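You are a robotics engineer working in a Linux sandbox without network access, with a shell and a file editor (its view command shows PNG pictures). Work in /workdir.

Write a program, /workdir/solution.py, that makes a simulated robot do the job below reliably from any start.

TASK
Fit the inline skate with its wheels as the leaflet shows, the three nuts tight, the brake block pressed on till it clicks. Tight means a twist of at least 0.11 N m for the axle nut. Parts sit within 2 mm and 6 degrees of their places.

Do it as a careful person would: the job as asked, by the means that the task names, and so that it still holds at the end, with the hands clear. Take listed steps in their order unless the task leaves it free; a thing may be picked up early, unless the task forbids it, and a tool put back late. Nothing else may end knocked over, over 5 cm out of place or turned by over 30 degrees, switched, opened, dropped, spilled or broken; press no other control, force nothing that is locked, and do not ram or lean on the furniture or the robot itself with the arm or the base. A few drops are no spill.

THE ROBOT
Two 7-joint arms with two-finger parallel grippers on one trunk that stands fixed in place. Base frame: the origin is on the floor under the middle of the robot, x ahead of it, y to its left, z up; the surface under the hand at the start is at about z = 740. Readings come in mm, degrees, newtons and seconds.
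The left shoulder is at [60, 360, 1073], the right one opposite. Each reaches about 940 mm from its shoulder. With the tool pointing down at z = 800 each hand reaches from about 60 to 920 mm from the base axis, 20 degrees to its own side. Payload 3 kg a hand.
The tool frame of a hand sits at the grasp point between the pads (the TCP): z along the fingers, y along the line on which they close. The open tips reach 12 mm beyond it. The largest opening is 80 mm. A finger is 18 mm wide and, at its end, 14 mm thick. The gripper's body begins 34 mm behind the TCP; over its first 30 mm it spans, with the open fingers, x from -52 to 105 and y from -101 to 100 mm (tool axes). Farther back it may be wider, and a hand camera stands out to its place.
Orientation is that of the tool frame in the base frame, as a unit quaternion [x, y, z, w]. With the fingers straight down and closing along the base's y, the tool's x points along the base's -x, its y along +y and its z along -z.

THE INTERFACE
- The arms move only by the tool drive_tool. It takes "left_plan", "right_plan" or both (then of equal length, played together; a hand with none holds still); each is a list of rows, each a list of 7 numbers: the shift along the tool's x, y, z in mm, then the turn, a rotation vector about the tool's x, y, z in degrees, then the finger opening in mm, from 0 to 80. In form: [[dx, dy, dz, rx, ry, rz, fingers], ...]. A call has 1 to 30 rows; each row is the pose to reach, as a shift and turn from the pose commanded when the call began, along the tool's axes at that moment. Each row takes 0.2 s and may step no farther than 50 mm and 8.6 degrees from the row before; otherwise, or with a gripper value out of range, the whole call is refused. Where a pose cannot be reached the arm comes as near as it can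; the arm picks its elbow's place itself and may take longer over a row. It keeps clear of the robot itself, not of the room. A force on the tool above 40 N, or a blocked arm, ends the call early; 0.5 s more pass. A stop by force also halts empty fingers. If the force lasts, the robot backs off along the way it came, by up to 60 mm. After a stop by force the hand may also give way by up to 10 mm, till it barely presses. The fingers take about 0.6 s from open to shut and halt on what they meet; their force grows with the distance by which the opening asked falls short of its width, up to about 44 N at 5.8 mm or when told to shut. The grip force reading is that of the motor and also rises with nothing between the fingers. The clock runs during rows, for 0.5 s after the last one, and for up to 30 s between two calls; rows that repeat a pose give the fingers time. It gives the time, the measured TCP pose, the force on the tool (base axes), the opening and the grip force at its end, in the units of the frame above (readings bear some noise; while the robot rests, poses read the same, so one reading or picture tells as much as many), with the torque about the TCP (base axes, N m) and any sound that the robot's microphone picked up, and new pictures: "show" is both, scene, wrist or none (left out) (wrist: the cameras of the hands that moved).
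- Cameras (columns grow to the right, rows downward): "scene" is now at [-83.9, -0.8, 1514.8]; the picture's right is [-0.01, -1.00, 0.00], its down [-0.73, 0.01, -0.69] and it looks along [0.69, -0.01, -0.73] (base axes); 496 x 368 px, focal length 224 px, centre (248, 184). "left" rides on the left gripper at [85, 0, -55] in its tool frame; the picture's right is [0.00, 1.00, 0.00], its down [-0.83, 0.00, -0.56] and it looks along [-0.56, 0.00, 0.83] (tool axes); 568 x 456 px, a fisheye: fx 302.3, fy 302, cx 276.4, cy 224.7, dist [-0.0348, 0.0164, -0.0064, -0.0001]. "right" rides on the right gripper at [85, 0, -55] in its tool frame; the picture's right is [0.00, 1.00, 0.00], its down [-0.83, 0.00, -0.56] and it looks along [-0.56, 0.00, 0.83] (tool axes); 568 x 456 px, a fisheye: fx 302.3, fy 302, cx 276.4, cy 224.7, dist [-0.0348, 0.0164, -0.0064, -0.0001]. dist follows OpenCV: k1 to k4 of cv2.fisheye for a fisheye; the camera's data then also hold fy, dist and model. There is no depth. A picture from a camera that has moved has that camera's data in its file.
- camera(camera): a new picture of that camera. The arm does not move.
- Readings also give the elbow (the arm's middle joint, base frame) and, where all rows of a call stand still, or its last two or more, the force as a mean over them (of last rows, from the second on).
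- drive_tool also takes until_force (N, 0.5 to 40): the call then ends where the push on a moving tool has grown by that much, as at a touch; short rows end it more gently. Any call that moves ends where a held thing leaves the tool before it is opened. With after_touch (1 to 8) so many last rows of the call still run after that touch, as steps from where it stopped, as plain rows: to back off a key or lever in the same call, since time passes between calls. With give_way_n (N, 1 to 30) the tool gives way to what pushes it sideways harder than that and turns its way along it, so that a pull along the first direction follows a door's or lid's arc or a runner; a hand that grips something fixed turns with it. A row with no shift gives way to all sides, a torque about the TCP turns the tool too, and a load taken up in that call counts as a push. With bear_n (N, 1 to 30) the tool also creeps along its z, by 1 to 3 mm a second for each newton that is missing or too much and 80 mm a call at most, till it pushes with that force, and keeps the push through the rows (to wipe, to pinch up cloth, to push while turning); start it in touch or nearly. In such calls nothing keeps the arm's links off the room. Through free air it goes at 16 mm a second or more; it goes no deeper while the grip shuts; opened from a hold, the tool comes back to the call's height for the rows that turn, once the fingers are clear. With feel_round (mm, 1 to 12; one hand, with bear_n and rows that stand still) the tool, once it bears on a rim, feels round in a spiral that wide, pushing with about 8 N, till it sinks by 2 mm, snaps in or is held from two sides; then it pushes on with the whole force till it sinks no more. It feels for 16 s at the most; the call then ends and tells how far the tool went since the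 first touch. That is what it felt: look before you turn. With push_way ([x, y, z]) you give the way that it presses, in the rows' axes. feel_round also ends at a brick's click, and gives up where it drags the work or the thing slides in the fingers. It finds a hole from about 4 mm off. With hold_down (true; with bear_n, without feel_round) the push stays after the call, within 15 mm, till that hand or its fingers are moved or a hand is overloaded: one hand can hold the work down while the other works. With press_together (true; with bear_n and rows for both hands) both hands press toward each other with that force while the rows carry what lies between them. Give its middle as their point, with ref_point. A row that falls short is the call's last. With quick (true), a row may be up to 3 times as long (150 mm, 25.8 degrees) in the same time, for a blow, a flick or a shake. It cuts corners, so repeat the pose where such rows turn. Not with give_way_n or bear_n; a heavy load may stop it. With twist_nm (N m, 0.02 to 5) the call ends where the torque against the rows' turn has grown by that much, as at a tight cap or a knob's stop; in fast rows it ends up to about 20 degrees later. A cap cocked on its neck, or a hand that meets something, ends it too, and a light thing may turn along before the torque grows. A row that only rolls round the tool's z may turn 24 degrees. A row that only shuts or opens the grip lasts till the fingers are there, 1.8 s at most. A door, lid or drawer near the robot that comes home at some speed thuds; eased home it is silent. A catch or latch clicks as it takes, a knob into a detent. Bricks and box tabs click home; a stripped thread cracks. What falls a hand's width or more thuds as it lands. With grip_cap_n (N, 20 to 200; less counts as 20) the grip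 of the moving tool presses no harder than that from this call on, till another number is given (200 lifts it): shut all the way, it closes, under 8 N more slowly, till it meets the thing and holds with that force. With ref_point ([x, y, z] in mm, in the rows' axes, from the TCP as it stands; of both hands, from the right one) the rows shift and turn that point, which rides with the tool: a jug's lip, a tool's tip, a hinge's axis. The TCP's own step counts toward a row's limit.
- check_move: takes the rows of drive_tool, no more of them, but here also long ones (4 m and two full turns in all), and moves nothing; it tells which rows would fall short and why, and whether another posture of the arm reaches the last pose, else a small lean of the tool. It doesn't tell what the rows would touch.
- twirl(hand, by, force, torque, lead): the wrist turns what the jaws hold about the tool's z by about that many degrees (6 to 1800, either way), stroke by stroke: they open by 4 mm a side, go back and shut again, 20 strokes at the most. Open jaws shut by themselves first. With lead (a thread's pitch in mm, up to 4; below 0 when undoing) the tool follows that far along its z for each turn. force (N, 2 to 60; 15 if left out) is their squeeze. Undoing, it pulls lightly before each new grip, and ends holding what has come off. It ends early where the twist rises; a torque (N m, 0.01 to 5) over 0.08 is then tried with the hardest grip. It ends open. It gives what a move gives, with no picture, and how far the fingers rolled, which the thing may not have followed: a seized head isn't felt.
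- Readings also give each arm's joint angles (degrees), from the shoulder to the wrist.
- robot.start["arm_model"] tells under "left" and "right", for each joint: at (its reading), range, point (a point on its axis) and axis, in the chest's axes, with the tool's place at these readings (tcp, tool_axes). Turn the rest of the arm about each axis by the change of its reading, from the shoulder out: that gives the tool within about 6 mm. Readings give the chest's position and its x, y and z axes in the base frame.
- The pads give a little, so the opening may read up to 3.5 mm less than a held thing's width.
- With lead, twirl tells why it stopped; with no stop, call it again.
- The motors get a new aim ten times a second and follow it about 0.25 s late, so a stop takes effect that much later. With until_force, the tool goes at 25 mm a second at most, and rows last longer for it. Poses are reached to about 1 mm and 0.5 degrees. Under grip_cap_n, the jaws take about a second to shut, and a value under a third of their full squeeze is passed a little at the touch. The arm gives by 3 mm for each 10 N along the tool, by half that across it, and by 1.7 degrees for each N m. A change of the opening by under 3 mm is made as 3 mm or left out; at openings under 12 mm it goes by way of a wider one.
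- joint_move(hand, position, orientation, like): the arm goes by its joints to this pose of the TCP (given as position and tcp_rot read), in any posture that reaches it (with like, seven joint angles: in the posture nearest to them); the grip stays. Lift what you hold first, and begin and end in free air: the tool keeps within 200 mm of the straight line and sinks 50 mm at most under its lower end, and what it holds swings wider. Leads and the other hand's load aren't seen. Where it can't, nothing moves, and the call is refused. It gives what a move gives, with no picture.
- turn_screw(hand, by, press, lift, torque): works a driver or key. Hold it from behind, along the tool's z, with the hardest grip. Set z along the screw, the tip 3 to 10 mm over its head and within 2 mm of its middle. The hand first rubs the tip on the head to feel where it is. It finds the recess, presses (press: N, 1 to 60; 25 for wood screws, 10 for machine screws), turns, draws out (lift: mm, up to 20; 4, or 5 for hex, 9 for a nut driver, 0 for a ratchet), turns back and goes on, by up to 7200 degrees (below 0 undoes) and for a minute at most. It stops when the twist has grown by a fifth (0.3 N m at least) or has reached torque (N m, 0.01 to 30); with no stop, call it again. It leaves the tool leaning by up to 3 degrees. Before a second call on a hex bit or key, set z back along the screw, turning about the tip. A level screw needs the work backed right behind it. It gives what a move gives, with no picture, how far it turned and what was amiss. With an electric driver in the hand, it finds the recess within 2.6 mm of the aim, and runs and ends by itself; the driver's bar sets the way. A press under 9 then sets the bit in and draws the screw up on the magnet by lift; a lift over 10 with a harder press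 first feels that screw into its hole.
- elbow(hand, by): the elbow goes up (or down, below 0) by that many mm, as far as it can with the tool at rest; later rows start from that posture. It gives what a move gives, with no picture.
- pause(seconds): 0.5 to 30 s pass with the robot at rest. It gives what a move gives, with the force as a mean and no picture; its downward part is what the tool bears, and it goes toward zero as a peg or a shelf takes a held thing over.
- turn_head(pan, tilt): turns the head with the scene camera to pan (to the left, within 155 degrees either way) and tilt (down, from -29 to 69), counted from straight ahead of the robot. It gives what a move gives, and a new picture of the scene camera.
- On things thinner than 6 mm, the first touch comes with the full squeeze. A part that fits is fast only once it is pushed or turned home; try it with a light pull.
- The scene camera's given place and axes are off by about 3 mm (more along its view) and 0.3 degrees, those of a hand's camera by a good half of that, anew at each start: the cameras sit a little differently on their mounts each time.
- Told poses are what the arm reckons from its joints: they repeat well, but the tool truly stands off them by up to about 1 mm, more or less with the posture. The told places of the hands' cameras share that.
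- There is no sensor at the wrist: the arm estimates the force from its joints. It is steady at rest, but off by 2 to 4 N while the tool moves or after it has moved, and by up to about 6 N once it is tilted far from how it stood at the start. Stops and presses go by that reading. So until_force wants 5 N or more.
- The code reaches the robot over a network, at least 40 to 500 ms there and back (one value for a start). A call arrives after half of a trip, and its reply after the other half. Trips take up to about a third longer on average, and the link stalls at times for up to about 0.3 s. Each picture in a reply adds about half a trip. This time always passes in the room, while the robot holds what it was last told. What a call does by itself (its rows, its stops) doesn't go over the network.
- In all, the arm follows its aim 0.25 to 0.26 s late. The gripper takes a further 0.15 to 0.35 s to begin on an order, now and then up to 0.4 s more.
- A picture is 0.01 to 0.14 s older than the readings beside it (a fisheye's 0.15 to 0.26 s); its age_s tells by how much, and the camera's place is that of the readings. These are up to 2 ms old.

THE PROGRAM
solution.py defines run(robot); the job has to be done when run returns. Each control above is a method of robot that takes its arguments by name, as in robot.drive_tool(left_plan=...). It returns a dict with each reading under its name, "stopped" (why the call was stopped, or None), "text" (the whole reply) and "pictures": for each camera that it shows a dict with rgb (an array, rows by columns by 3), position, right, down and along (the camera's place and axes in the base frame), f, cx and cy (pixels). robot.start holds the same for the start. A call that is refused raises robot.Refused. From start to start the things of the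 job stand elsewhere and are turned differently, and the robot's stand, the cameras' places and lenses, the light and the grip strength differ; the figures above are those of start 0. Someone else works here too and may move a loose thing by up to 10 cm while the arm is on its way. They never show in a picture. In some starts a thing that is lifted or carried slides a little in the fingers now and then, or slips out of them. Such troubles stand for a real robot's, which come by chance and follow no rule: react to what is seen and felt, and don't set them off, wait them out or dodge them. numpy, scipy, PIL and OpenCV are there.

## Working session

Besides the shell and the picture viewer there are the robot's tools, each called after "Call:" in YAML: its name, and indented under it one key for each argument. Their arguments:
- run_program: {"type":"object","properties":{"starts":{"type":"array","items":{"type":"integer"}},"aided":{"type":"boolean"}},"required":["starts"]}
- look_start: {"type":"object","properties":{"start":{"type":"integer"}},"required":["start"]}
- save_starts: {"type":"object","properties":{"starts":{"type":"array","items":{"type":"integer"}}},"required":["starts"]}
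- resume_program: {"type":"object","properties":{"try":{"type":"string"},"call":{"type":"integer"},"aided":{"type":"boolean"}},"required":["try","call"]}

Start 0 reads:
t: 0.0
left_position: [478.9, 264.9, 1130.0]
left_tcp_rot: [0.0, 1.0, 0.0, -0.001]
left_ft_force: [0.0, 0.0, 0.0]
left_torque: [0.0, 0.0, 0.0]
left_grip_width: 79.9
left_grasp_force: 0.0
left_joint angles: [8.2, -22.9, 4.1, 133.6, 1.7, 69.3, 11.3]
left_elbow: [13.0, 361.0, 1396.1]
right_position: [659.1, -176.7, 1074.7]
right_tcp_rot: [0.0, 1.0, 0.0, 0.0]
right_ft_force: [0.0, 0.0, 0.0]
right_torque: [0.0, 0.0, 0.0]
right_grip_width: 79.9
right_grasp_force: 0.2
right_joint angles: [12.9, 13.5, 4.5, 100.3, -1.1, 66.2, 17.7]
right_elbow: [207.9, -319.0, 1361.0]
chest position: [0.1, 0.2, 1073.0]
chest axes: [[1.0, 0.0, 0.0], [0.0, 1.0, 0.0], [0.0, 0.0, 1.0]]
head pan, tilt: [-0.6, 46.6]
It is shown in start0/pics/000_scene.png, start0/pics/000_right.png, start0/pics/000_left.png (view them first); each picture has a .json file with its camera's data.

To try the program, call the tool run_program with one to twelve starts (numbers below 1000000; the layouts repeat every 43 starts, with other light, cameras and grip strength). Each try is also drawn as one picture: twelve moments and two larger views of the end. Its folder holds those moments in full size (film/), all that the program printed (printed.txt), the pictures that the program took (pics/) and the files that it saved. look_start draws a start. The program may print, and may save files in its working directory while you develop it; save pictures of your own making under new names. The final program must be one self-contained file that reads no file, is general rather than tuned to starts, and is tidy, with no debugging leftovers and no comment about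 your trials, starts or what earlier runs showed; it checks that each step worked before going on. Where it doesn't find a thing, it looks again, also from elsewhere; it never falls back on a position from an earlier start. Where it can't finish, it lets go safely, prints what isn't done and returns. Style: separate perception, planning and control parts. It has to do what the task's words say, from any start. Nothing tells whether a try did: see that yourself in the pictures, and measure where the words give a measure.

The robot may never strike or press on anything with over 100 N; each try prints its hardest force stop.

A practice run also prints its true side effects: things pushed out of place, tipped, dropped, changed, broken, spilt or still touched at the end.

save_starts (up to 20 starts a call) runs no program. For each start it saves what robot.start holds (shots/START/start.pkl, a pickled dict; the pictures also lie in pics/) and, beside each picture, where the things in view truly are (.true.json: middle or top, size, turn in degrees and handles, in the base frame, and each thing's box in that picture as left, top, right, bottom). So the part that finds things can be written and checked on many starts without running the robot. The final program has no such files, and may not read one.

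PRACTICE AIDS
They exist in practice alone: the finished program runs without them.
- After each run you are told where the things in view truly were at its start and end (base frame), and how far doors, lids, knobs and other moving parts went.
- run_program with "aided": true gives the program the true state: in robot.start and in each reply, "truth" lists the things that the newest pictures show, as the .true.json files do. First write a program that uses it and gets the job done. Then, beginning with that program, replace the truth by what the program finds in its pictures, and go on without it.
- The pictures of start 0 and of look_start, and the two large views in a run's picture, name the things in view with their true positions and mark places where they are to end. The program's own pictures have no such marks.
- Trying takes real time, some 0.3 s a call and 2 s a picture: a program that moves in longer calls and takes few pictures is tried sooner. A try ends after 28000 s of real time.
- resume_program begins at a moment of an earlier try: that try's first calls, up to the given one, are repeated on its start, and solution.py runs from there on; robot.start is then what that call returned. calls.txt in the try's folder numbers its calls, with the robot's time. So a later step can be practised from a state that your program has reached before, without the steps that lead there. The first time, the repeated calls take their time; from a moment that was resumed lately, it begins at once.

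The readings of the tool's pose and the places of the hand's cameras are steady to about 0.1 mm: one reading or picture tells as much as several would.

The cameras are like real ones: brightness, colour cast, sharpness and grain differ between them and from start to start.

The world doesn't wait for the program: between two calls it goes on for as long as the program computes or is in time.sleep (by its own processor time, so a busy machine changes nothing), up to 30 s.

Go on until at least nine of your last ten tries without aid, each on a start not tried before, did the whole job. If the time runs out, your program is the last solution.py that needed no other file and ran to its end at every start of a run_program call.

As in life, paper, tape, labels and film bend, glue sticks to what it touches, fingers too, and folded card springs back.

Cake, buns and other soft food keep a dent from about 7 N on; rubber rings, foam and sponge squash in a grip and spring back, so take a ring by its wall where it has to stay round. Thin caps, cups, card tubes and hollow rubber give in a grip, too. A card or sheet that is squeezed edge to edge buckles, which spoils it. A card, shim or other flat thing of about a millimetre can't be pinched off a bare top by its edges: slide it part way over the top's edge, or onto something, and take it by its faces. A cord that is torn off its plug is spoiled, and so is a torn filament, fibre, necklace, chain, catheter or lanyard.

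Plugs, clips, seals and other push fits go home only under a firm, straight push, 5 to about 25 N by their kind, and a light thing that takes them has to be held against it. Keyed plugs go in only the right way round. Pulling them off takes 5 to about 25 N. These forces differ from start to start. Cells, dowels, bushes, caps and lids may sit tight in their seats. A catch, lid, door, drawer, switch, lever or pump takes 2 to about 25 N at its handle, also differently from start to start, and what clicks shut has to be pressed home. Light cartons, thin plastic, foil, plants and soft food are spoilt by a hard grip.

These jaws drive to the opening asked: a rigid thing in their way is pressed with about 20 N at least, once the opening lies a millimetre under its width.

```bash
cd /workdir; ls -laR . | head -50; cat start0/pics/*.json; nproc; free -g; python3 -c "import cv2, scipy, numpy; print(cv2.__version__, scipy.__version__, numpy.__version__)"
```

```text
.:
total 16
drwxr-xr-x  4 agent agent 4096 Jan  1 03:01 .
drwxr-xr-x 22 root  root  4096 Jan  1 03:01 ..
drwxr-xr-x  2 agent agent 4096 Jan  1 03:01 pics
drwxr-xr-x  3 agent agent 4096 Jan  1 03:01 start0

./pics:
total 8
drwxr-xr-x 2 agent agent 4096 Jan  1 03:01 .
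drwxr-xr-x 4 agent agent 4096 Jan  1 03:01 ..

./start0:
total 12
drwxr-xr-x 3 agent agent 4096 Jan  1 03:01 .
drwxr-xr-x 4 agent agent 4096 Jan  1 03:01 ..
drwxr-xr-x 2 agent agent 4096 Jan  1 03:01 pics

./start0/pics:
total 984
drwxr-xr-x 2 agent agent   4096 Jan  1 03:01 .
drwxr-xr-x 3 agent agent   4096 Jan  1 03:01 ..
-rw-r--r-- 1 agent agent    273 Jan  1  1970 000_left.json
-rw-r--r-- 1 agent agent 333870 Jan  1  1970 000_left.png
-rw-r--r-- 1 agent agent    270 Jan  1  1970 000_right.json
-rw-r--r-- 1 agent agent 371314 Jan  1  1970 000_right.png
-rw-r--r-- 1 agent agent    196 Jan  1  1970 000_scene.json
-rw-r--r-- 1 agent agent 278399 Jan  1  1970 000_scene.png
{"position": [393.6, 266.0, 1184.6], "right": [0.0013, 1.0, -0.0013], "down": [0.8279, -0.0004, 0.5607], "along": [0.5607, -0.0018, -0.8279], "f": 302.3, "cx": 276.4, "cy": 224.7, "fy": 302.0, "dist": [-0.0348, 0.0164, -0.0064, -0.0001], "model": "fisheye", "age_s": 0.168}{"position": [574.2, -177.0, 1129.1], "right": [0.0007, 1.0, -0.0011], "down": [0.8271, 0.0, 0.5622], "along": [0.5622, -0.0013, -0.8271], "f": 302.3, "cx": 276.4, "cy": 224.7, "fy": 302.0, "dist": [-0.0348, 0.0164, -0.0064, -0.0001], "model": "fisheye", "age_s": 0.217}{"position": [-83.9, -0.8, 1514.8], "right": [-0.0108, -0.9999, 0.0], "down": [-0.7261, 0.0078, -0.6875], "along": [0.6875, -0.0074, -0.7262], "f": 224.2, "cx": 248.0, "cy": 184.0, "age_s": 0.105}2
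               total        used        free      shared  buff/cache   available
Mem:               3           0           3           0           0           3
Swap:              0           0           0
4.12.0 1.16.1 2.3.5
```

View /workdir/start0/pics/000_scene.png

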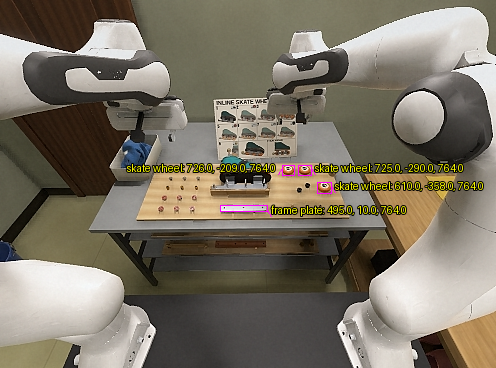

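View /workdir/start0/pics/000_right.png

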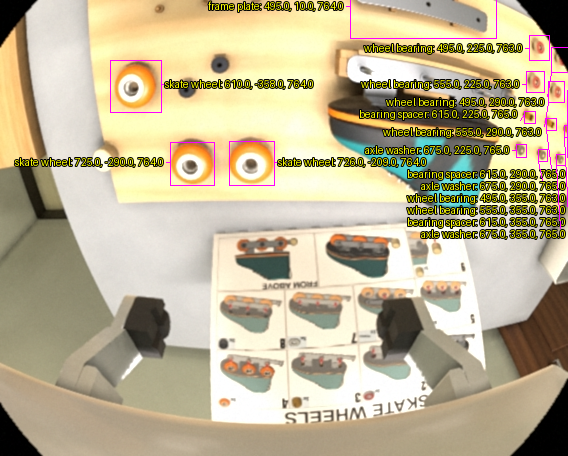

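View /workdir/start0/pics/000_left.png

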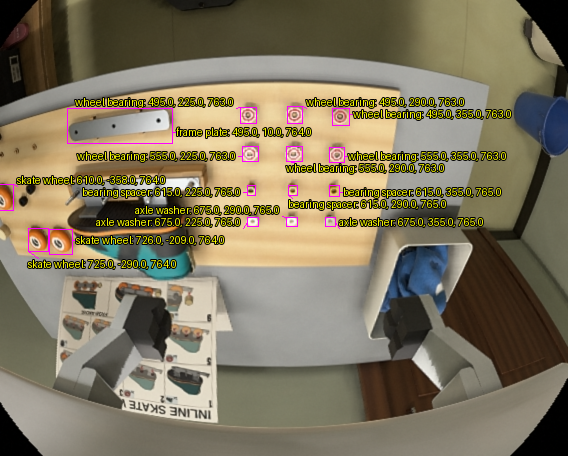

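Call:
save_starts:
  starts: [0,1,2,3,4,5,6,7,8,9,10,11,12,13,14,15,16,17,18,19]

```text
shots/0: start.pkl, pics/000_scene.true.json, pics/000_right.true.json, pics/000_left.true.json
shots/1: start.pkl, pics/000_scene.true.json, pics/000_right.true.json, pics/000_left.true.json
shots/2: start.pkl, pics/000_scene.true.json, pics/000_right.true.json, pics/000_left.true.json
shots/3: start.pkl, pics/000_scene.true.json, pics/000_right.true.json, pics/000_left.true.json
shots/4: start.pkl, pics/000_scene.true.json, pics/000_right.true.json, pics/000_left.true.json
shots/5: start.pkl, pics/000_scene.true.json, pics/000_right.true.json, pics/000_left.true.json
shots/6: start.pkl, pics/000_scene.true.json, pics/000_right.true.json, pics/000_left.true.json
shots/7: start.pkl, pics/000_scene.true.json, pics/000_right.true.json, pics/000_left.true.json
shots/8: start.pkl, pics/000_scene.true.json, pics/000_right.true.json, pics/000_left.true.json
shots/9: start.pkl, pics/000_scene.true.json, pics/000_right.true.json, pics/000_left.true.json
shots/10: start.pkl, pics/000_scene.true.json, pics/000_right.true.json, pics/000_left.true.json
shots/11: start.pkl, pics/000_scene.true.json, pics/000_right.true.json, pics/000_left.true.json
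shots/12: start.pkl, pics/000_scene.true.json, pics/000_right.true.json, pics/000_left.true.json
shots/13: start.pkl, pics/000_scene.true.json, pics/000_right.true.json, pics/000_left.true.json
shots/14: start.pkl, pics/000_scene.true.json, pics/000_right.true.json, pics/000_left.true.json
shots/15: start.pkl, pics/000_scene.true.json, pics/000_right.true.json, pics/000_left.true.json
shots/16: start.pkl, pics/000_scene.true.json, pics/000_right.true.json, pics/000_left.true.json
shots/17: start.pkl, pics/000_scene.true.json, pics/000_right.true.json, pics/000_left.true.json
shots/18: start.pkl, pics/000_scene.true.json, pics/000_right.true.json, pics/000_left.true.json
shots/19: start.pkl, pics/000_scene.true.json, pics/000_right.true.json, pics/000_left.true.json
```

Call:
look_start:
  start: 1

```text
t: 0.0
left_position: [598.6, 255.4, 1030.9]
left_tcp_rot: [0.001, 1.0, 0.001, -0.001]
left_ft_force: [0.0, 0.0, 0.0]
left_torque: [0.0, 0.0, 0.0]
left_grip_width: 79.9
left_grasp_force: 0.0
left_joint angles: [7.6, 2.6, 3.4, 121.5, -0.2, 56.0, 11.1]
left_elbow: [155.0, 341.9, 1385.0]
right_position: [528.4, -252.7, 1131.1]
right_tcp_rot: [0.0, 1.0, -0.001, 0.0]
right_ft_force: [0.0, 0.0, 0.0]
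right_torque: [0.0, 0.0, 0.0]
right_grip_width: 79.9
right_grasp_force: 0.1
right_joint angles: [7.0, -13.9, 5.5, 124.9, 1.3, 68.9, 11.8]
right_elbow: [62.8, -351.9, 1399.0]
chest position: [-0.0, 0.2, 1072.9]
chest axes: [[1.0, 0.0, 0.0], [0.0, 1.0, 0.0], [0.0, 0.0, 1.0]]
head pan, tilt: [0.5, 48.4]
pictures: runs/002_start1/pics/000_scene.png, runs/002_start1/pics/000_right.png, runs/002_start1/pics/000_left.png
```

```bash
cd /workdir; cat shots/0/pics/000_scene.true.json; echo; cat shots/0/pics/000_left.true.json; echo;  cat shots/0/pics/000_right.true.json; echo; python3 -c "
import pickle
s=pickle.load(open('shots/0/start.pkl','rb'))
for k,v in s.items():
    if k!='pictures': print(k, v)
for k,v in s['pictures'].items(): print(k, {a:b for a,b in v.items() if a!='rgb'})
"
```

```text
{"time_s": 0.0, "things": [{"name": "wheel bearing", "centre": [495.0, 225.0, 763.0], "size": [22.0, 21.0, 7.0], "yaw": -90.0, "tilt": 0, "foot_top_z": [760.0, 767.0]}, {"name": "wheel bearing", "centre": [555.0, 225.0, 763.0], "size": [22.0, 21.0, 7.0], "yaw": -90.0, "tilt": 0, "foot_top_z": [760.0, 767.0]}, {"name": "bearing spacer", "centre": [615.0, 225.0, 765.0], "size": [13.0, 13.0, 10.0], "yaw": -90.0, "tilt": 0, "foot_top_z": [760.0, 770.0]}, {"name": "skate wheel", "centre": [726.0, -209.0, 764.0], "size": [60.0, 60.0, 23.0], "yaw": 179.0, "tilt": 0, "foot_top_z": [752.0, 775.0], "box": [282, 165, 294, 175]}, {"name": "axle washer", "centre": [675.0, 225.0, 765.0], "size": [18.0, 18.0, 2.0], "yaw": -90.0, "tilt": 0, "foot_top_z": [764.0, 766.0]}, {"name": "wheel bearing", "centre": [495.0, 290.0, 763.0], "size": [22.0, 21.0, 7.0], "yaw": -90.0, "tilt": 0, "foot_top_z": [760.0, 767.0]}, {"name": "wheel bearing", "centre": [555.0, 290.0, 763.0], "size": [22.0, 21.0, 7.0], "yaw":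 -90.0, "tilt": 0, "foot_top_z": [760.0, 767.0]}, {"name": "bearing spacer", "centre": [615.0, 290.0, 765.0], "size": [13.0, 13.0, 10.0], "yaw": -90.0, "tilt": 0, "foot_top_z": [760.0, 770.0]}, {"name": "skate wheel", "centre": [725.0, -290.0, 764.0], "size": [60.0, 60.0, 23.0], "yaw": -90.0, "tilt": 0, "foot_top_z": [752.0, 775.0], "box": [298, 165, 311, 175]}, {"name": "axle washer", "centre": [675.0, 290.0, 765.0], "size": [18.0, 18.0, 2.0], "yaw": -90.0, "tilt": 0, "foot_top_z": [764.0, 766.0]}, {"name": "wheel bearing", "centre": [495.0, 355.0, 763.0], "size": [22.0, 21.0, 7.0], "yaw": -90.0, "tilt": 0, "foot_top_z": [760.0, 767.0]}, {"name": "wheel bearing", "centre": [555.0, 355.0, 763.0], "size": [22.0, 21.0, 7.0], "yaw": -90.0, "tilt": 0, "foot_top_z": [760.0, 767.0]}, {"name": "bearing spacer", "centre": [615.0, 355.0, 765.0], "size": [13.0, 13.0, 10.0], "yaw": -90.0, "tilt": 0, "foot_top_z": [760.0, 770.0]}, {"name": "skate wheel", "centre": [610.0, -358.0, 764.0], "size": [60.0, 60.0, 23.0], "yaw": -125.0, "tilt": 0, "foot_top_z": [752.0, 775.0], "box": [317, 182, 331, 193]}, {"name": "axle washer", "centre": [675.0, 355.0, 765.0], "size": [18.0, 18.0, 2.0], "yaw": -90.0, "tilt": 0, "foot_top_z": [764.0, 766.0]}, {"name": "frame plate", "centre": [495.0, 10.0, 764.0], "size": [194.0, 32.0, 4.0], "yaw": -90.0, "tilt": 0, "foot_top_z": [762.0, 766.0], "box": [220, 205, 267, 211]}]}
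{"time_s": 0.0, "things": [{"name": "wheel bearing", "centre": [495.0, 225.0, 763.0], "size": [22.0, 21.0, 7.0], "yaw": -90.0, "tilt": 0, "foot_top_z": [760.0, 767.0], "box": [240, 107, 256, 123]}, {"name": "wheel bearing", "centre": [555.0, 225.0, 763.0], "size": [22.0, 21.0, 7.0], "yaw": -90.0, "tilt": 0, "foot_top_z": [760.0, 767.0], "box": [242, 146, 258, 161]}, {"name": "bearing spacer", "centre": [615.0, 225.0, 765.0], "size": [13.0, 13.0, 10.0], "yaw": -90.0, "tilt": 0, "foot_top_z": [760.0, 770.0], "box": [247, 185, 255, 195]}, {"name": "skate wheel", "centre": [726.0, -209.0, 764.0], "size": [60.0, 60.0, 23.0], "yaw": 179.0, "tilt": 0, "foot_top_z": [752.0, 775.0], "box": [49, 229, 72, 254]}, {"name": "axle washer", "centre": [675.0, 225.0, 765.0], "size": [18.0, 18.0, 2.0], "yaw": -90.0, "tilt": 0, "foot_top_z": [764.0, 766.0], "box": [247, 217, 258, 226]}, {"name": "wheel bearing", "centre": [495.0, 290.0, 763.0], "size": [22.0, 21.0, 7.0], "yaw": -90.0, "tilt": 0, "foot_top_z": [760.0, 767.0], "box": [287, 106, 302, 123]}, {"name": "wheel bearing", "centre": [555.0, 290.0, 763.0], "size": [22.0, 21.0, 7.0], "yaw": -90.0, "tilt": 0, "foot_top_z": [760.0, 767.0], "box": [286, 146, 302, 161]}, {"name": "bearing spacer", "centre": [615.0, 290.0, 765.0], "size": [13.0, 13.0, 10.0], "yaw": -90.0, "tilt": 0, "foot_top_z": [760.0, 770.0], "box": [288, 185, 297, 195]}, {"name": "skate wheel", "centre": [725.0, -290.0, 764.0], "size": [60.0, 60.0, 23.0], "yaw": -90.0, "tilt": 0, "foot_top_z": [752.0, 775.0], "box": [28, 228, 48, 251]}, {"name": "axle washer", "centre": [675.0, 290.0, 765.0], "size": [18.0, 18.0, 2.0], "yaw": -90.0, "tilt": 0, "foot_top_z": [764.0, 766.0], "box": [286, 217, 297, 226]}, {"name": "wheel bearing", "centre": [495.0, 355.0, 763.0], "size": [22.0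, 21.0, 7.0], "yaw": -90.0, "tilt": 0, "foot_top_z": [760.0, 767.0], "box": [332, 108, 349, 125]}, {"name": "wheel bearing", "centre": [555.0, 355.0, 763.0], "size": [22.0, 21.0, 7.0], "yaw": -90.0, "tilt": 0, "foot_top_z": [760.0, 767.0], "box": [329, 147, 344, 162]}, {"name": "bearing spacer", "centre": [615.0, 355.0, 765.0], "size": [13.0, 13.0, 10.0], "yaw": -90.0, "tilt": 0, "foot_top_z": [760.0, 770.0], "box": [329, 185, 339, 196]}, {"name": "skate wheel", "centre": [610.0, -358.0, 764.0], "size": [60.0, 60.0, 23.0], "yaw": -125.0, "tilt": 0, "foot_top_z": [752.0, 775.0], "box": [-6, 184, 13, 210]}, {"name": "axle washer", "centre": [675.0, 355.0, 765.0], "size": [18.0, 18.0, 2.0], "yaw": -90.0, "tilt": 0, "foot_top_z": [764.0, 766.0], "box": [325, 217, 335, 226]}, {"name": "frame plate", "centre": [495.0, 10.0, 764.0], "size": [194.0, 32.0, 4.0], "yaw": -90.0, "tilt": 0, "foot_top_z": [762.0, 766.0], "box": [67, 108, 172, 143]}]}
{"time_s": 0.0, "things": [{"name": "wheel bearing", "centre": [495.0, 225.0, 763.0], "size": [22.0, 21.0, 7.0], "yaw": -90.0, "tilt": 0, "foot_top_z": [760.0, 767.0], "box": [529, 35, 549, 60]}, {"name": "wheel bearing", "centre": [555.0, 225.0, 763.0], "size": [22.0, 21.0, 7.0], "yaw": -90.0, "tilt": 0, "foot_top_z": [760.0, 767.0], "box": [526, 71, 544, 92]}, {"name": "bearing spacer", "centre": [615.0, 225.0, 765.0], "size": [13.0, 13.0, 10.0], "yaw": -90.0, "tilt": 0, "foot_top_z": [760.0, 770.0], "box": [524, 111, 535, 123]}, {"name": "skate wheel", "centre": [726.0, -209.0, 764.0], "size": [60.0, 60.0, 23.0], "yaw": 179.0, "tilt": 0, "foot_top_z": [752.0, 775.0], "box": [229, 141, 274, 185]}, {"name": "axle washer", "centre": [675.0, 225.0, 765.0], "size": [18.0, 18.0, 2.0], "yaw": -90.0, "tilt": 0, "foot_top_z": [764.0, 766.0], "box":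 [516, 144, 526, 157]}, {"name": "wheel bearing", "centre": [495.0, 290.0, 763.0], "size": [22.0, 21.0, 7.0], "yaw": -90.0, "tilt": 0, "foot_top_z": [760.0, 767.0], "box": [551, 47, 570, 72]}, {"name": "wheel bearing", "centre": [555.0, 290.0, 763.0], "size": [22.0, 21.0, 7.0], "yaw": -90.0, "tilt": 0, "foot_top_z": [760.0, 767.0], "box": [548, 81, 564, 102]}, {"name": "bearing spacer", "centre": [615.0, 290.0, 765.0], "size": [13.0, 13.0, 10.0], "yaw": -90.0, "tilt": 0, "foot_top_z": [760.0, 770.0], "box": [546, 118, 556, 130]}, {"name": "skate wheel", "centre": [725.0, -290.0, 764.0], "size": [60.0, 60.0, 23.0], "yaw": -90.0, "tilt": 0, "foot_top_z": [752.0, 775.0], "box": [170, 142, 214, 185]}, {"name": "axle washer", "centre": [675.0, 290.0, 765.0], "size": [18.0, 18.0, 2.0], "yaw": -90.0, "tilt": 0, "foot_top_z": [764.0, 766.0], "box": [538, 149, 547, 161]}, {"name": "wheel bearing", "centre": [495.0, 355.0, 763.0], "size": [22.0, 21.0, 7.0], "yaw": -90.0, "tilt": 0, "foot_top_z": [760.0, 767.0], "box": [570, 59, 587, 82]}, {"name": "wheel bearing", "centre": [555.0, 355.0, 763.0], "size": [22.0, 21.0, 7.0], "yaw": -90.0, "tilt": 0, "foot_top_z": [760.0, 767.0], "box": [567, 90, 581, 110]}, {"name": "bearing spacer", "centre": [615.0, 355.0, 765.0], "size": [13.0, 13.0, 10.0], "yaw": -90.0, "tilt": 0, "foot_top_z": [760.0, 770.0], "box": [564, 125, 573, 137]}, {"name": "skate wheel", "centre": [610.0, -358.0, 764.0], "size": [60.0, 60.0, 23.0], "yaw": -125.0, "tilt": 0, "foot_top_z": [752.0, 775.0], "box": [110, 60, 161, 112]}, {"name": "axle washer", "centre": [675.0, 355.0, 765.0], "size": [18.0, 18.0, 2.0], "yaw": -90.0, "tilt": 0, "foot_top_z": [764.0, 766.0], "box": [556, 154, 565, 165]}, {"name": "frame plate", "centre": [495.0, 10.0, 764.0], "size": [194.0, 32.0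, 4.0], "yaw": -90.0, "tilt": 0, "foot_top_z": [762.0, 766.0], "box": [350, -23, 496, 38]}]}
stopped None
text t: 0.0
left_position: [478.9, 264.9, 1130.0]
left_tcp_rot: [0.0, 1.0, 0.0, -0.001]
left_ft_force: [0.0, 0.0, 0.0]
left_torque: [0.0, 0.0, 0.0]
left_grip_width: 79.9
left_grasp_force: 0.0
left_joint angles: [8.2, -22.9, 4.1, 133.6, 1.7, 69.3, 11.3]
left_elbow: [13.0, 361.0, 1396.1]
right_position: [659.1, -176.7, 1074.7]
right_tcp_rot: [0.0, 1.0, 0.0, 0.0]
right_ft_force: [0.0, 0.0, 0.0]
right_torque: [0.0, 0.0, 0.0]
right_grip_width: 79.9
right_grasp_force: 0.2
right_joint angles: [12.9, 13.5, 4.5, 100.3, -1.1, 66.2, 17.7]
right_elbow: [207.9, -319.0, 1361.0]
chest position: [0.1, 0.2, 1073.0]
chest axes: [[1.0, 0.0, 0.0], [0.0, 1.0, 0.0], [0.0, 0.0, 1.0]]
head pan, tilt: [-0.6, 46.6]
t 0.0
left_position [478.9, 264.9, 1130.0]
left_tcp_rot [0.0, 1.0, 0.0, -0.001]
left_ft_force [0.0, 0.0, 0.0]
left_torque [0.0, 0.0, 0.0]
left_grip_width 79.9
left_grasp_force 0.0
left_joint angles [8.2, -22.9, 4.1, 133.6, 1.7, 69.3, 11.3]
left_elbow [13.0, 361.0, 1396.1]
right_position [659.1, -176.7, 1074.7]
right_tcp_rot [0.0, 1.0, 0.0, 0.0]
right_ft_force [0.0, 0.0, 0.0]
right_torque [0.0, 0.0, 0.0]
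right_grip_width 79.9
right_grasp_force 0.2
right_joint angles [12.9, 13.5, 4.5, 100.3, -1.1, 66.2, 17.7]
right_elbow [207.9, -319.0, 1361.0]
chest position [0.1, 0.2, 1073.0]
chest axes [[1.0, 0.0, 0.0], [0.0, 1.0, 0.0], [0.0, 0.0, 1.0]]
head pan, tilt [-0.6, 46.6]
arm_model {'left': {'at': [8.21, -22.87, 4.06, 133.59, 1.67, 69.29, 11.34], 'range': [[-164.0, 164.0], [-99.0, 99.0], [-164.0, 164.0], [6.0, 174.0], [-164.0, 164.0], [-33.0, 179.0], [-209.0, 119.0]], 'point': [[60.0, 360.0, 0.0], [60.0, 360.0, 0.0], [-61.5, 377.5, 291.2], [12.7, 360.9, 323.1], [392.9, 282.1, 264.1], [392.9, 282.1, 264.1], [479.0, 264.8, 157.0]], 'axis': [[0.0, 0.0, -1.0], [0.1429, 0.9897, 0.0], [0.3846, -0.0555, -0.9214], [0.2071, 0.9779, 0.0275], [-0.9167, 0.1841, 0.3546], [0.1971, 0.9804, 0.0003], [0.0009, -0.0005, 1.0]], 'slides': [False, False, False, False, False, False, False], 'tcp': [479.0, 264.8, 57.0], 'tool_axes': [[-1.0, 0.0004, 0.0009], [0.0004, 1.0, 0.0005], [-0.0009, 0.0005, -1.0]]}, 'right': {'at': [12.94, 13.51, 4.46, 100.31, -1.14, 66.18, 17.72], 'range': [[-164.0, 164.0], [-99.0, 99.0], [-164.0, 164.0], [6.0, 174.0], [-164.0, 164.0], [-33.0, 179.0], [-209.0, 119.0]], 'point': [[60.0, -360.0, 0.0], [60.0, -360.0, 0.0], [132.0, -343.5, 307.3], [208.5, -319.3, 288.0], [575.3, -203.7, 208.7], [575.3, -203.7, 208.7], [659.2, -176.8, 101.7]], 'axis': [[0.0, 0.0, 1.0], [-0.224, 0.9746, 0.0], [0.2277, 0.0523, 0.9723], [-0.297, 0.9547, 0.0182], [0.8716, 0.2788, -0.4032], [-0.3047, 0.9525, 0.0], [0.0007, 0.0002, -1.0]], 'slides': [False, False, False, False, False, False, False], 'tcp': [659.3, -176.8, 1.7], 'tool_axes': [[-1.0, -0.0004, -0.0007], [-0.0004, 1.0, 0.0002], [0.0007, 0.0002, -1.0]]}}
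scene {'position': array([-8.3900e+01, -8.0000e-01,  1.5148e+03]), 'right': array([-0.0108, -0.9999,  0.    ]), 'down': array([-0.7261,  0.0078, -0.6875]), 'along': array([ 0.6875, -0.0074, -0.7262]), 'f': 224.2, 'cx': 248.0, 'cy': 184.0, 'age_s': 0.105}
right {'position': array([ 574.2, -177. , 1129.1]), 'right': array([ 7.0e-04,  1.0e+00, -1.1e-03]), 'down': array([0.8271, 0.    , 0.5622]), 'along': array([ 0.5622, -0.0013, -0.8271]), 'f': 302.3, 'cx': 276.4, 'cy': 224.7, 'fy': 302.0, 'dist': array([-0.0348,  0.0164, -0.0064, -0.0001]), 'model': 'fisheye', 'age_s': 0.217}
left {'position': array([ 393.6,  266. , 1184.6]), 'right': array([ 0.0013,  1.    , -0.0013]), 'down': array([ 8.279e-01, -4.000e-04,  5.607e-01]), 'along': array([ 0.5607, -0.0018, -0.8279]), 'f': 302.3, 'cx': 276.4, 'cy': 224.7, 'fy': 302.0, 'dist': array([-0.0348,  0.0164, -0.0064, -0.0001]), 'model': 'fisheye', 'age_s': 0.168}
```

```bash
cd /workdir; python3 -c "
from PIL import Image
import glob
ims=[Image.open(f'shots/{i}/pics/000_scene.png').crop((100,80,400,260)).resize((600,360),Image.LANCZOS) for i in range(12)]
W=Image.new('RGB',(1800,1440))
for i,im in enumerate(ims): W.paste(im,((i%3)*600,(i//3)*360))
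W.save('/tmp/m.png')
"
```

```text
(no output)
```

View /tmp/m.png

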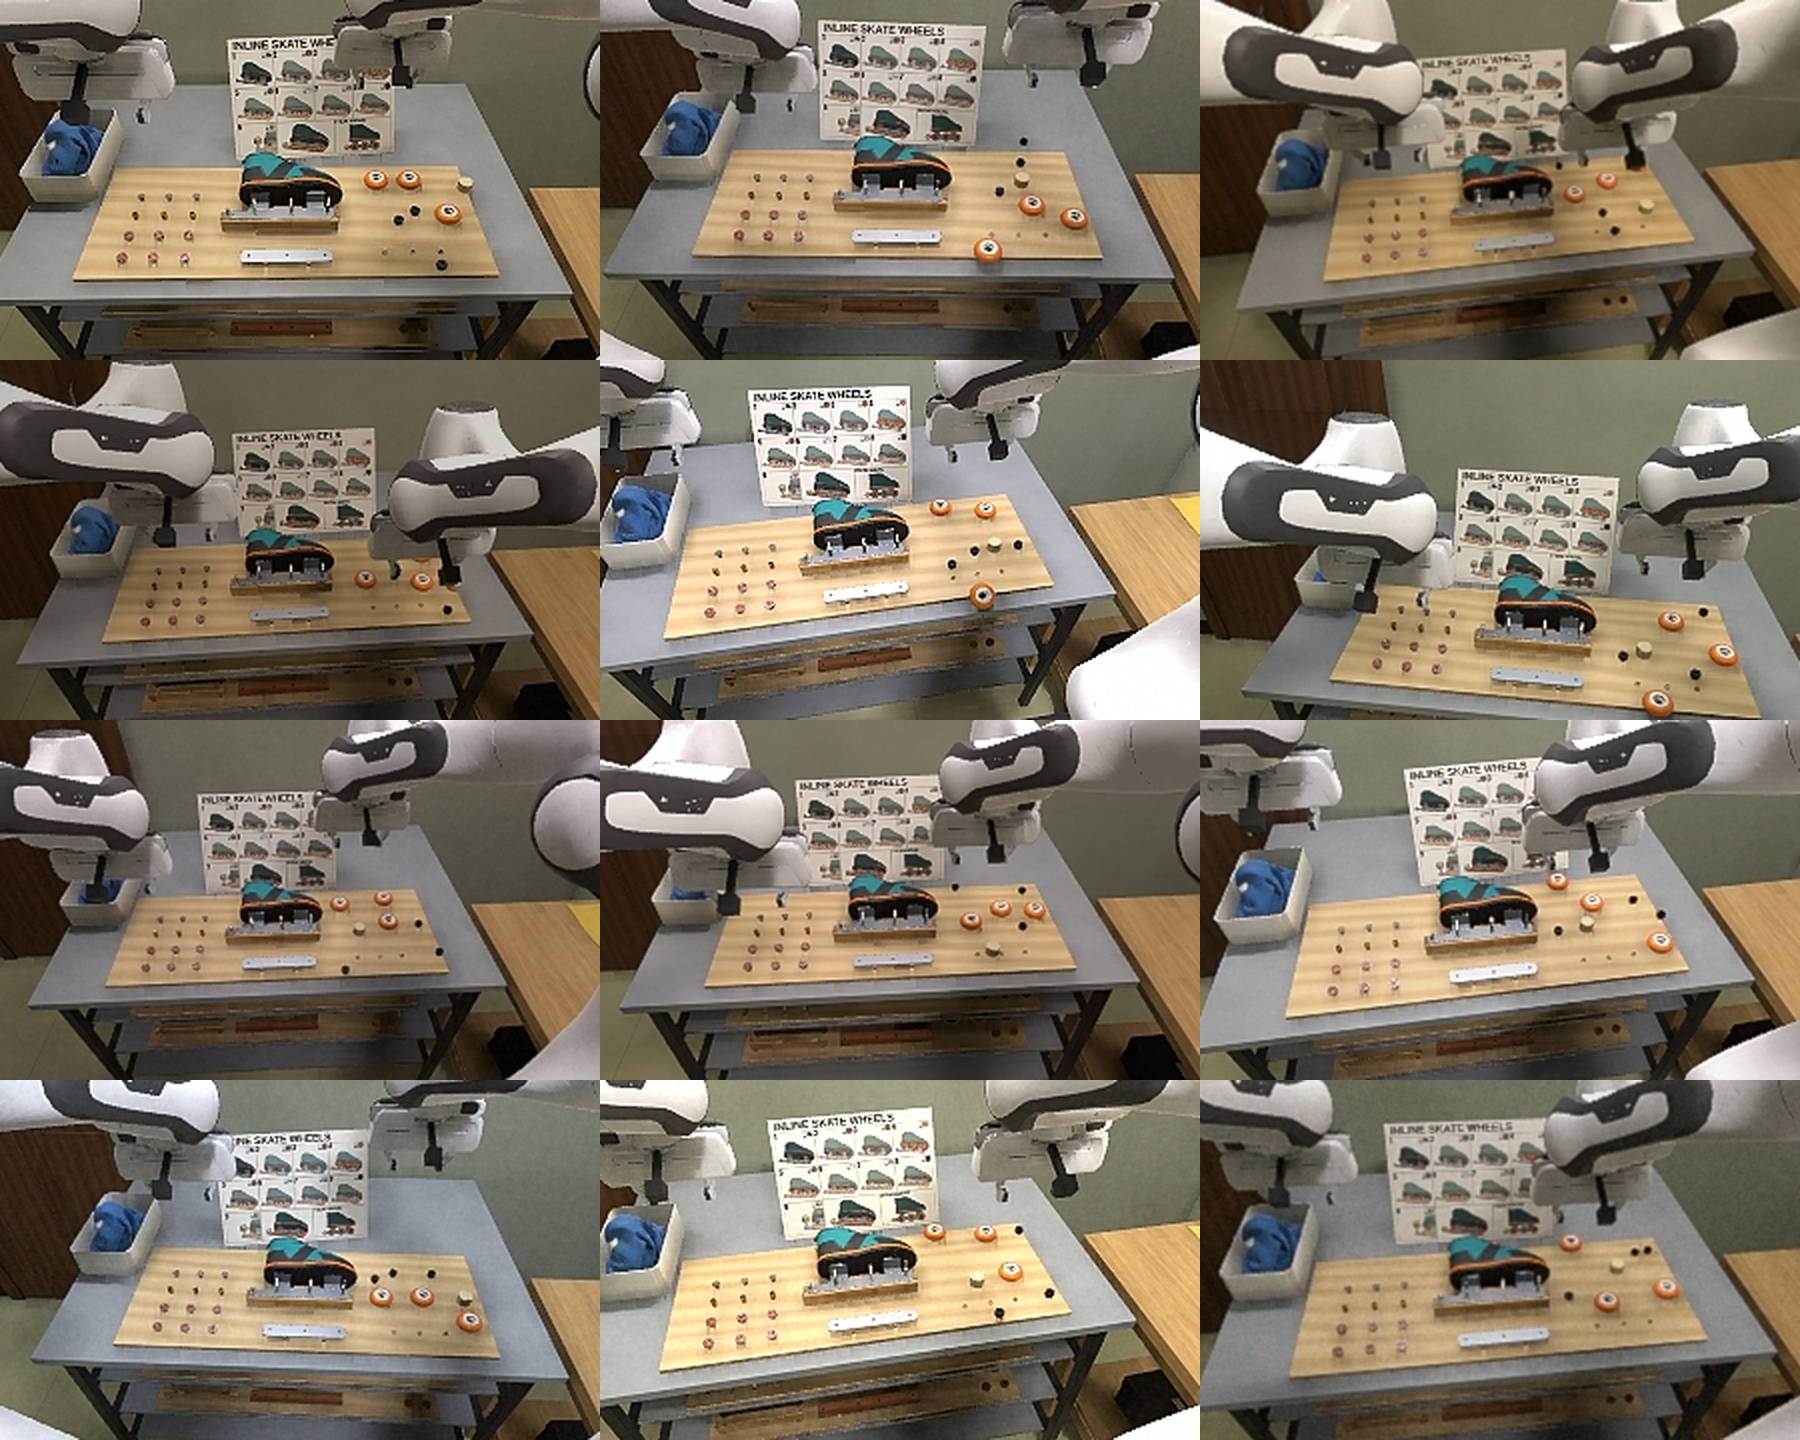

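```bash
mkdir -p /workdir/dev && cd /workdir && cat > dev/base.py <<'EOF'
import numpy as np, cv2, pickle
from scipy.spatial.transform import Rotation as Rot

DOWN = Rot.from_quat([0, 1, 0, 0])
def down(yaw=0.0, pitch=0.0):
    return Rot.from_euler('z', yaw, degrees=True) * Rot.from_euler('y', -pitch, degrees=True) * DOWN

class Arm:
    def __init__(s, robot, side):
        s.r, s.side = robot, side
        s.take(robot.start)
        s.g = 80.0 if s.width > 78 else s.width
    def take(s, rep):
        s.rep = rep
        s.p = np.array(rep[s.side + '_position'], float)
        s.R = Rot.from_quat(rep[s.side + '_tcp_rot'])
        s.width = rep[s.side + '_grip_width']
        s.F = np.array(rep[s.side + '_ft_force'])
        s.T = np.array(rep[s.side + '_torque'])
    def rows(s, p, R, g, step=45, astep=8.0, hold=0):
        d = s.R.inv().apply(np.array(p, float) - s.p)
        rv = (s.R.inv() * R).as_rotvec(degrees=True)
        n = int(max(1, np.ceil(np.linalg.norm(d) / step), np.ceil(np.linalg.norm(rv) / astep)))
        rows = [list(d * k / n) + list(rv * k / n) + [g] for k in range(1, n + 1)]
        return rows + [rows[-1]] * hold
    def go(s, p, R=None, g=None, step=45, hold=0, **kw):
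        R = s.R if R is None else R
        s.g = s.g if g is None else g
        while True:
            rows = s.rows(p, R, s.g, step, hold=hold)
            last = len(rows) <= 30
            rep = s.r.drive_tool(**{s.side + '_plan': [[float(v) for v in r] for r in rows[:30]]}, **kw)
            s.take(rep)
            if last or rep['stopped']: return rep
    def pic(s):
        return s.r.camera(camera=s.side)['pictures'][s.side]
EOF
cat dev/base.py > solution.py; cat >> solution.py <<'EOF'

def run(robot):
    L, Rr = Arm(robot, 'left'), Arm(robot, 'right')
    def snap(a, name):
        p = a.pic()
        pickle.dump(p, open(name + '.pkl', 'wb'))
        print(name, a.p, a.R.as_quat().round(3), a.rep[a.side + '_joint angles'])
    Rr.go([560, -330, 1100])
    for i, (p, pitch) in enumerate([([700, 0, 1000], 15), ([740, 60, 980], 20), ([740, -60, 980], 20),([760, 60, 920], 20), ([760, -60, 920], 20)]):
        rep = L.go(p, down(0, pitch))
        if i == 0: print(rep['text'])
        snap(L, f'leaf{i}')
    for i, (p, pitch) in enumerate([([560, 0, 920], -34), ([600, 0, 880], 0), ([600, 290, 850], 0), ([480, 0, 830], 0)]):
        L.go(p, down(0, pitch))
        snap(L, f'sk{i}')
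    L.go([500, 300, 1000], down())
    for i, (p, pitch) in enumerate([([600, -290, 950], -34), ([600, -290, 850], 0),([520, -290, 830], 0)]):
        Rr.go(p, down(0, pitch))
        snap(Rr, f'r{i}')
EOF
```

```text
(no output)
```

Call:
run_program:
  starts: [0]
  aided: true

```text
start 0: the program ran to its end; ended at 28 s after 26 calls; force stops 0; side effects: none; picture: runs/003_start0/film.png
truly, at the start (base frame, mm): wheel bearing middle [495.0, 225.0, 763.0], turned -90.0 degrees; wheel bearing middle [555.0, 225.0, 763.0], turned -90.0 degrees; bearing spacer middle [615.0, 225.0, 765.0], turned -90.0 degrees; skate wheel middle [726.0, -209.0, 764.0], turned 179.0 degrees; axle washer middle [675.0, 225.0, 765.0], turned -90.0 degrees; wheel bearing middle [495.0, 290.0, 763.0], turned -90.0 degrees; wheel bearing middle [555.0, 290.0, 763.0], turned -90.0 degrees; bearing spacer middle [615.0, 290.0, 765.0], turned -90.0 degrees; skate wheel middle [725.0, -290.0, 764.0], turned -90.0 degrees; axle washer middle [675.0, 290.0, 765.0], turned -90.0 degrees; wheel bearing middle [495.0, 355.0, 763.0], turned -90.0 degrees; wheel bearing middle [555.0, 355.0, 763.0], turned -90.0 degrees; bearing spacer middle [615.0, 355.0, 765.0], turned -90.0 degrees; skate wheel middle [610.0, -358.0, 764.0], turned -125.0 degrees; axle washer middle [675.0, 355.0, 765.0], turned -90.0 degrees; frame plate middle [495.0, 10.0, 764.0], turned -90.0 degrees
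truly, at the end (base frame, mm): wheel bearing middle [495.0, 225.0, 763.0], turned -90.0 degrees; wheel bearing middle [555.0, 225.0, 763.0], turned -90.0 degrees; bearing spacer middle [615.0, 225.0, 765.0], turned -90.0 degrees; skate wheel middle [726.0, -209.0, 764.0], turned 179.0 degrees; axle washer middle [675.0, 225.0, 765.0], turned -90.0 degrees; wheel bearing middle [495.0, 290.0, 763.0], turned -90.0 degrees; wheel bearing middle [555.0, 290.0, 763.0], turned -90.0 degrees; bearing spacer middle [615.0, 290.0, 765.0], turned -90.0 degrees; skate wheel middle [725.0, -290.0, 764.0], turned -90.0 degrees; axle washer middle [675.0, 290.0, 765.0], turned -90.0 degrees; wheel bearing middle [555.0, 355.0, 763.0], turned -90.0 degrees; bearing spacer middle [615.0, 355.0, 765.0], turned -90.0 degrees; skate wheel middle [610.0, -358.0, 764.0], turned -125.0 degrees; axle washer middle [675.0, 355.0, 765.0], turned -90.0 degrees; frame plate middle [495.0, 10.0, 764.0], turned -90.0 degrees; axle nut middle [469.0, -311.0, 760.0], turned -97.0 degrees
t: 4.0
left_position: [700.1, -0.1, 1000.6]
left_tcp_rot: [-0.002, 0.992, 0.0, 0.13]
left_ft_force: [-0.3, 0.9, 2.2]
left_torque: [-0.06, 0.03, -0.05]
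left_grip_width: 79.9
left_grasp_force: 0.1
left_joint angles: [21.2, 30.7, 11.6, 89.8, -18.1, 48.5, 41.3]
left_elbow: [268.9, 261.0, 1302.9]
right_position: [559.6, -329.7, 1099.8]
right_tcp_rot: [0.0, 1.0, 0.0, 0.001]
right_ft_force: [-0.9, 0.2, 1.2]
right_torque: [-0.1, -0.04, -0.12]
right_grip_width: 79.9
right_grasp_force: 0.0
right_joint angles: [5.4, -9.3, -1.9, 124.9, -0.3, 64.3, 3.7]
right_elbow: [91.0, -360.0, 1398.0]
left joints allow a turn about the tool's z of: [270.0, -110.0]
chest position: [-0.1, 0.4, 1073.0]
chest axes: [[1.0, -0.0001, 0.0002], [0.0001, 1.0, -0.0002], [-0.0002, 0.0002, 1.0]]
head pan, tilt: [-0.6, 46.6]
leaf0 [ 7.0010e+02 -1.0000e-01  1.0006e+03] [-0.002  0.992  0.     0.13 ] [21.2, 30.7, 11.6, 89.8, -18.1, 48.5, 41.3]
leaf1 [739.7  58.9 979.5] [ 0.004  0.985 -0.001  0.175] [17.2, 31.5, 9.0, 93.5, -20.4, 38.4, 37.9]
leaf2 [741.5 -58.2 979.6] [-0.002  0.985  0.001  0.173] [27.6, 43.5, 8.2, 72.7, -21.9, 49.2, 45.2]
leaf3 [759.1  58.  920.8] [-0.001  0.985 -0.001  0.174] [18.2, 39.3, 7.1, 89.4, -21.4, 34.6, 38.8]
leaf4 [760.8 -57.6 919.8] [-0.002  0.985  0.001  0.173] [28.2, 51.3, 6.2, 67.9, -21.5, 45.9, 44.7]
sk0 [5.604e+02 7.000e-01 9.201e+02] [ 0.003  0.957  0.002 -0.289] [14.1, 41.5, 21.9, 81.9, 3.7, 87.2, 33.0]
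sk1 [ 5.996e+02 -4.000e-01  8.788e+02] [ 0.     1.    -0.002 -0.003] [19.6, 32.0, 15.4, 104.3, -10.9, 45.4, 40.5]
sk2 [599.6 288.6 851.1] [ 0.001  1.     0.002 -0.002] [-2.8, 20.2, 10.0, 128.4, -6.8, 32.0, 12.2]
sk3 [481.    0.9 829.3] [0.    1.    0.    0.002] [23.4, 24.8, 16.2, 126.2, -13.6, 30.3, 50.0]
r0 [ 600.8 -290.7  950.6] [ 0.     0.956 -0.002 -0.294] [6.3, 28.2, -0.2, 95.1, 3.3, 90.8, 5.0]
r1 [ 600.2 -289.7  849.8] [0.003 1.    0.    0.   ] [8.4, 20.1, -1.0, 128.4, 0.6, 31.5, 7.3]
r2 [ 519.6 -290.   830.4] [-0.002  1.     0.     0.001] [9.3, 13.5, -0.6, 144.1, 0.3, 22.2, 8.2]
```

```bash
cd /workdir; ls -R runs/003_start0; cat runs/003_start0/calls.txt | head -30
```

```text
runs/003_start0:
calls.txt
film
film.png
leaf0.pkl
leaf1.pkl
leaf2.pkl
leaf3.pkl
leaf4.pkl
pics
printed.txt
r0.pkl
r1.pkl
r2.pkl
sk0.pkl
sk1.pkl
sk2.pkl
sk3.pkl
solution.py

runs/003_start0/film:
00_0s.png
01_0s.png
02_5s.png
03_5s.png
04_12s.png
05_12s.png
06_20s.png
07_20s.png
08_26s.png
09_26s.png
10_28s.png
11_28s.png

runs/003_start0/pics:
000_left.json
000_left.png
000_right.json
000_right.png
000_scene.json
000_scene.png
003_left.json
003_left.png
006_left.json
006_left.png
008_left.json
008_left.png
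010_left.json
010_left.png
012_left.json
012_left.png
015_left.json
015_left.png
017_left.json
017_left.png
019_left.json
019_left.png
022_left.json
022_left.png
025_right.json
025_right.png
028_right.json
028_right.png
030_right.json
030_right.png
1 1.6 s drive_tool
2 4.0 s drive_tool
3 4.2 s camera
4 5.2 s drive_tool
5 5.5 s camera
6 6.8 s drive_tool
7 6.9 s camera
8 8.2 s drive_tool
9 8.3 s camera
10 9.7 s drive_tool
11 9.8 s camera
12 11.9 s drive_tool
13 12.0 s camera
14 13.7 s drive_tool
15 13.8 s camera
16 16.6 s drive_tool
17 16.8 s camera
18 19.6 s drive_tool
19 19.7 s camera
20 22.8 s drive_tool
21 24.4 s drive_tool
22 24.5 s camera
23 26.2 s drive_tool
24 26.3 s camera
25 27.8 s drive_tool
26 27.9 s camera
```

View /workdir/runs/003_start0/film.png

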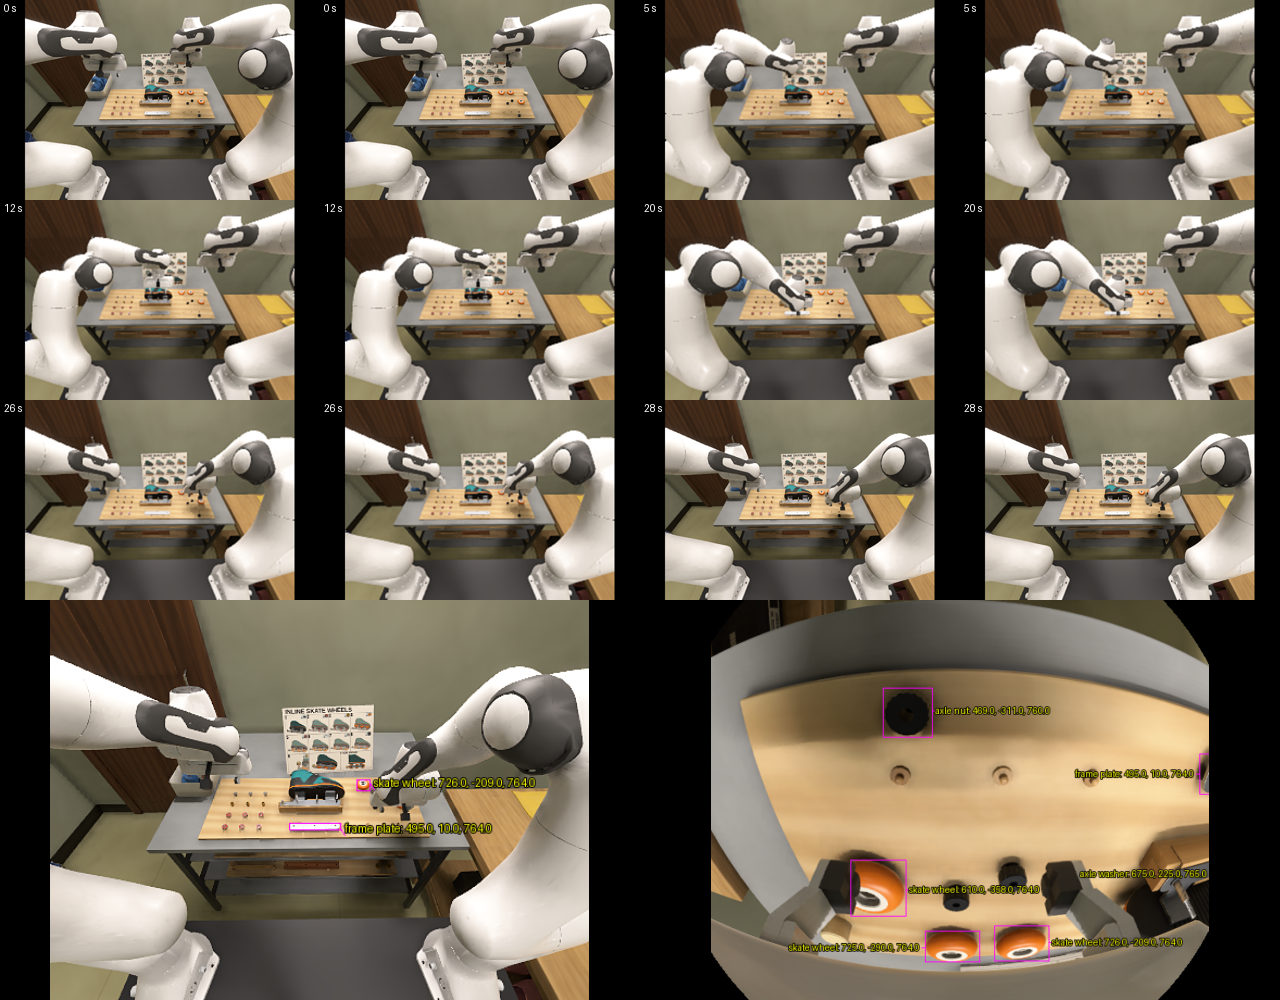

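```bash
cd /workdir; python3 -c "
from PIL import Image
import pickle
d='runs/003_start0/'
ims=[Image.fromarray(pickle.load(open(d+f'leaf{i}.pkl','rb'))['rgb']).rotate(180).resize((852,684),Image.LANCZOS) for i in (1,2,3,4)]
W=Image.new('RGB',(1704,1368))
for i,im in enumerate(ims): W.paste(im,((i%2)*852,(i//2)*684))
W.save('/tmp/m.png')
ims=[Image.fromarray(pickle.load(open(d+f'sk{i}.pkl','rb'))['rgb']).rotate(180).resize((852,684),Image.LANCZOS) for i in (0,1,2,3)]
W=Image.new('RGB',(1704,1368))
for i,im in enumerate(ims): W.paste(im,((i%2)*852,(i//2)*684))
W.save('/tmp/m2.png')
"
```

```text
(no output)
```

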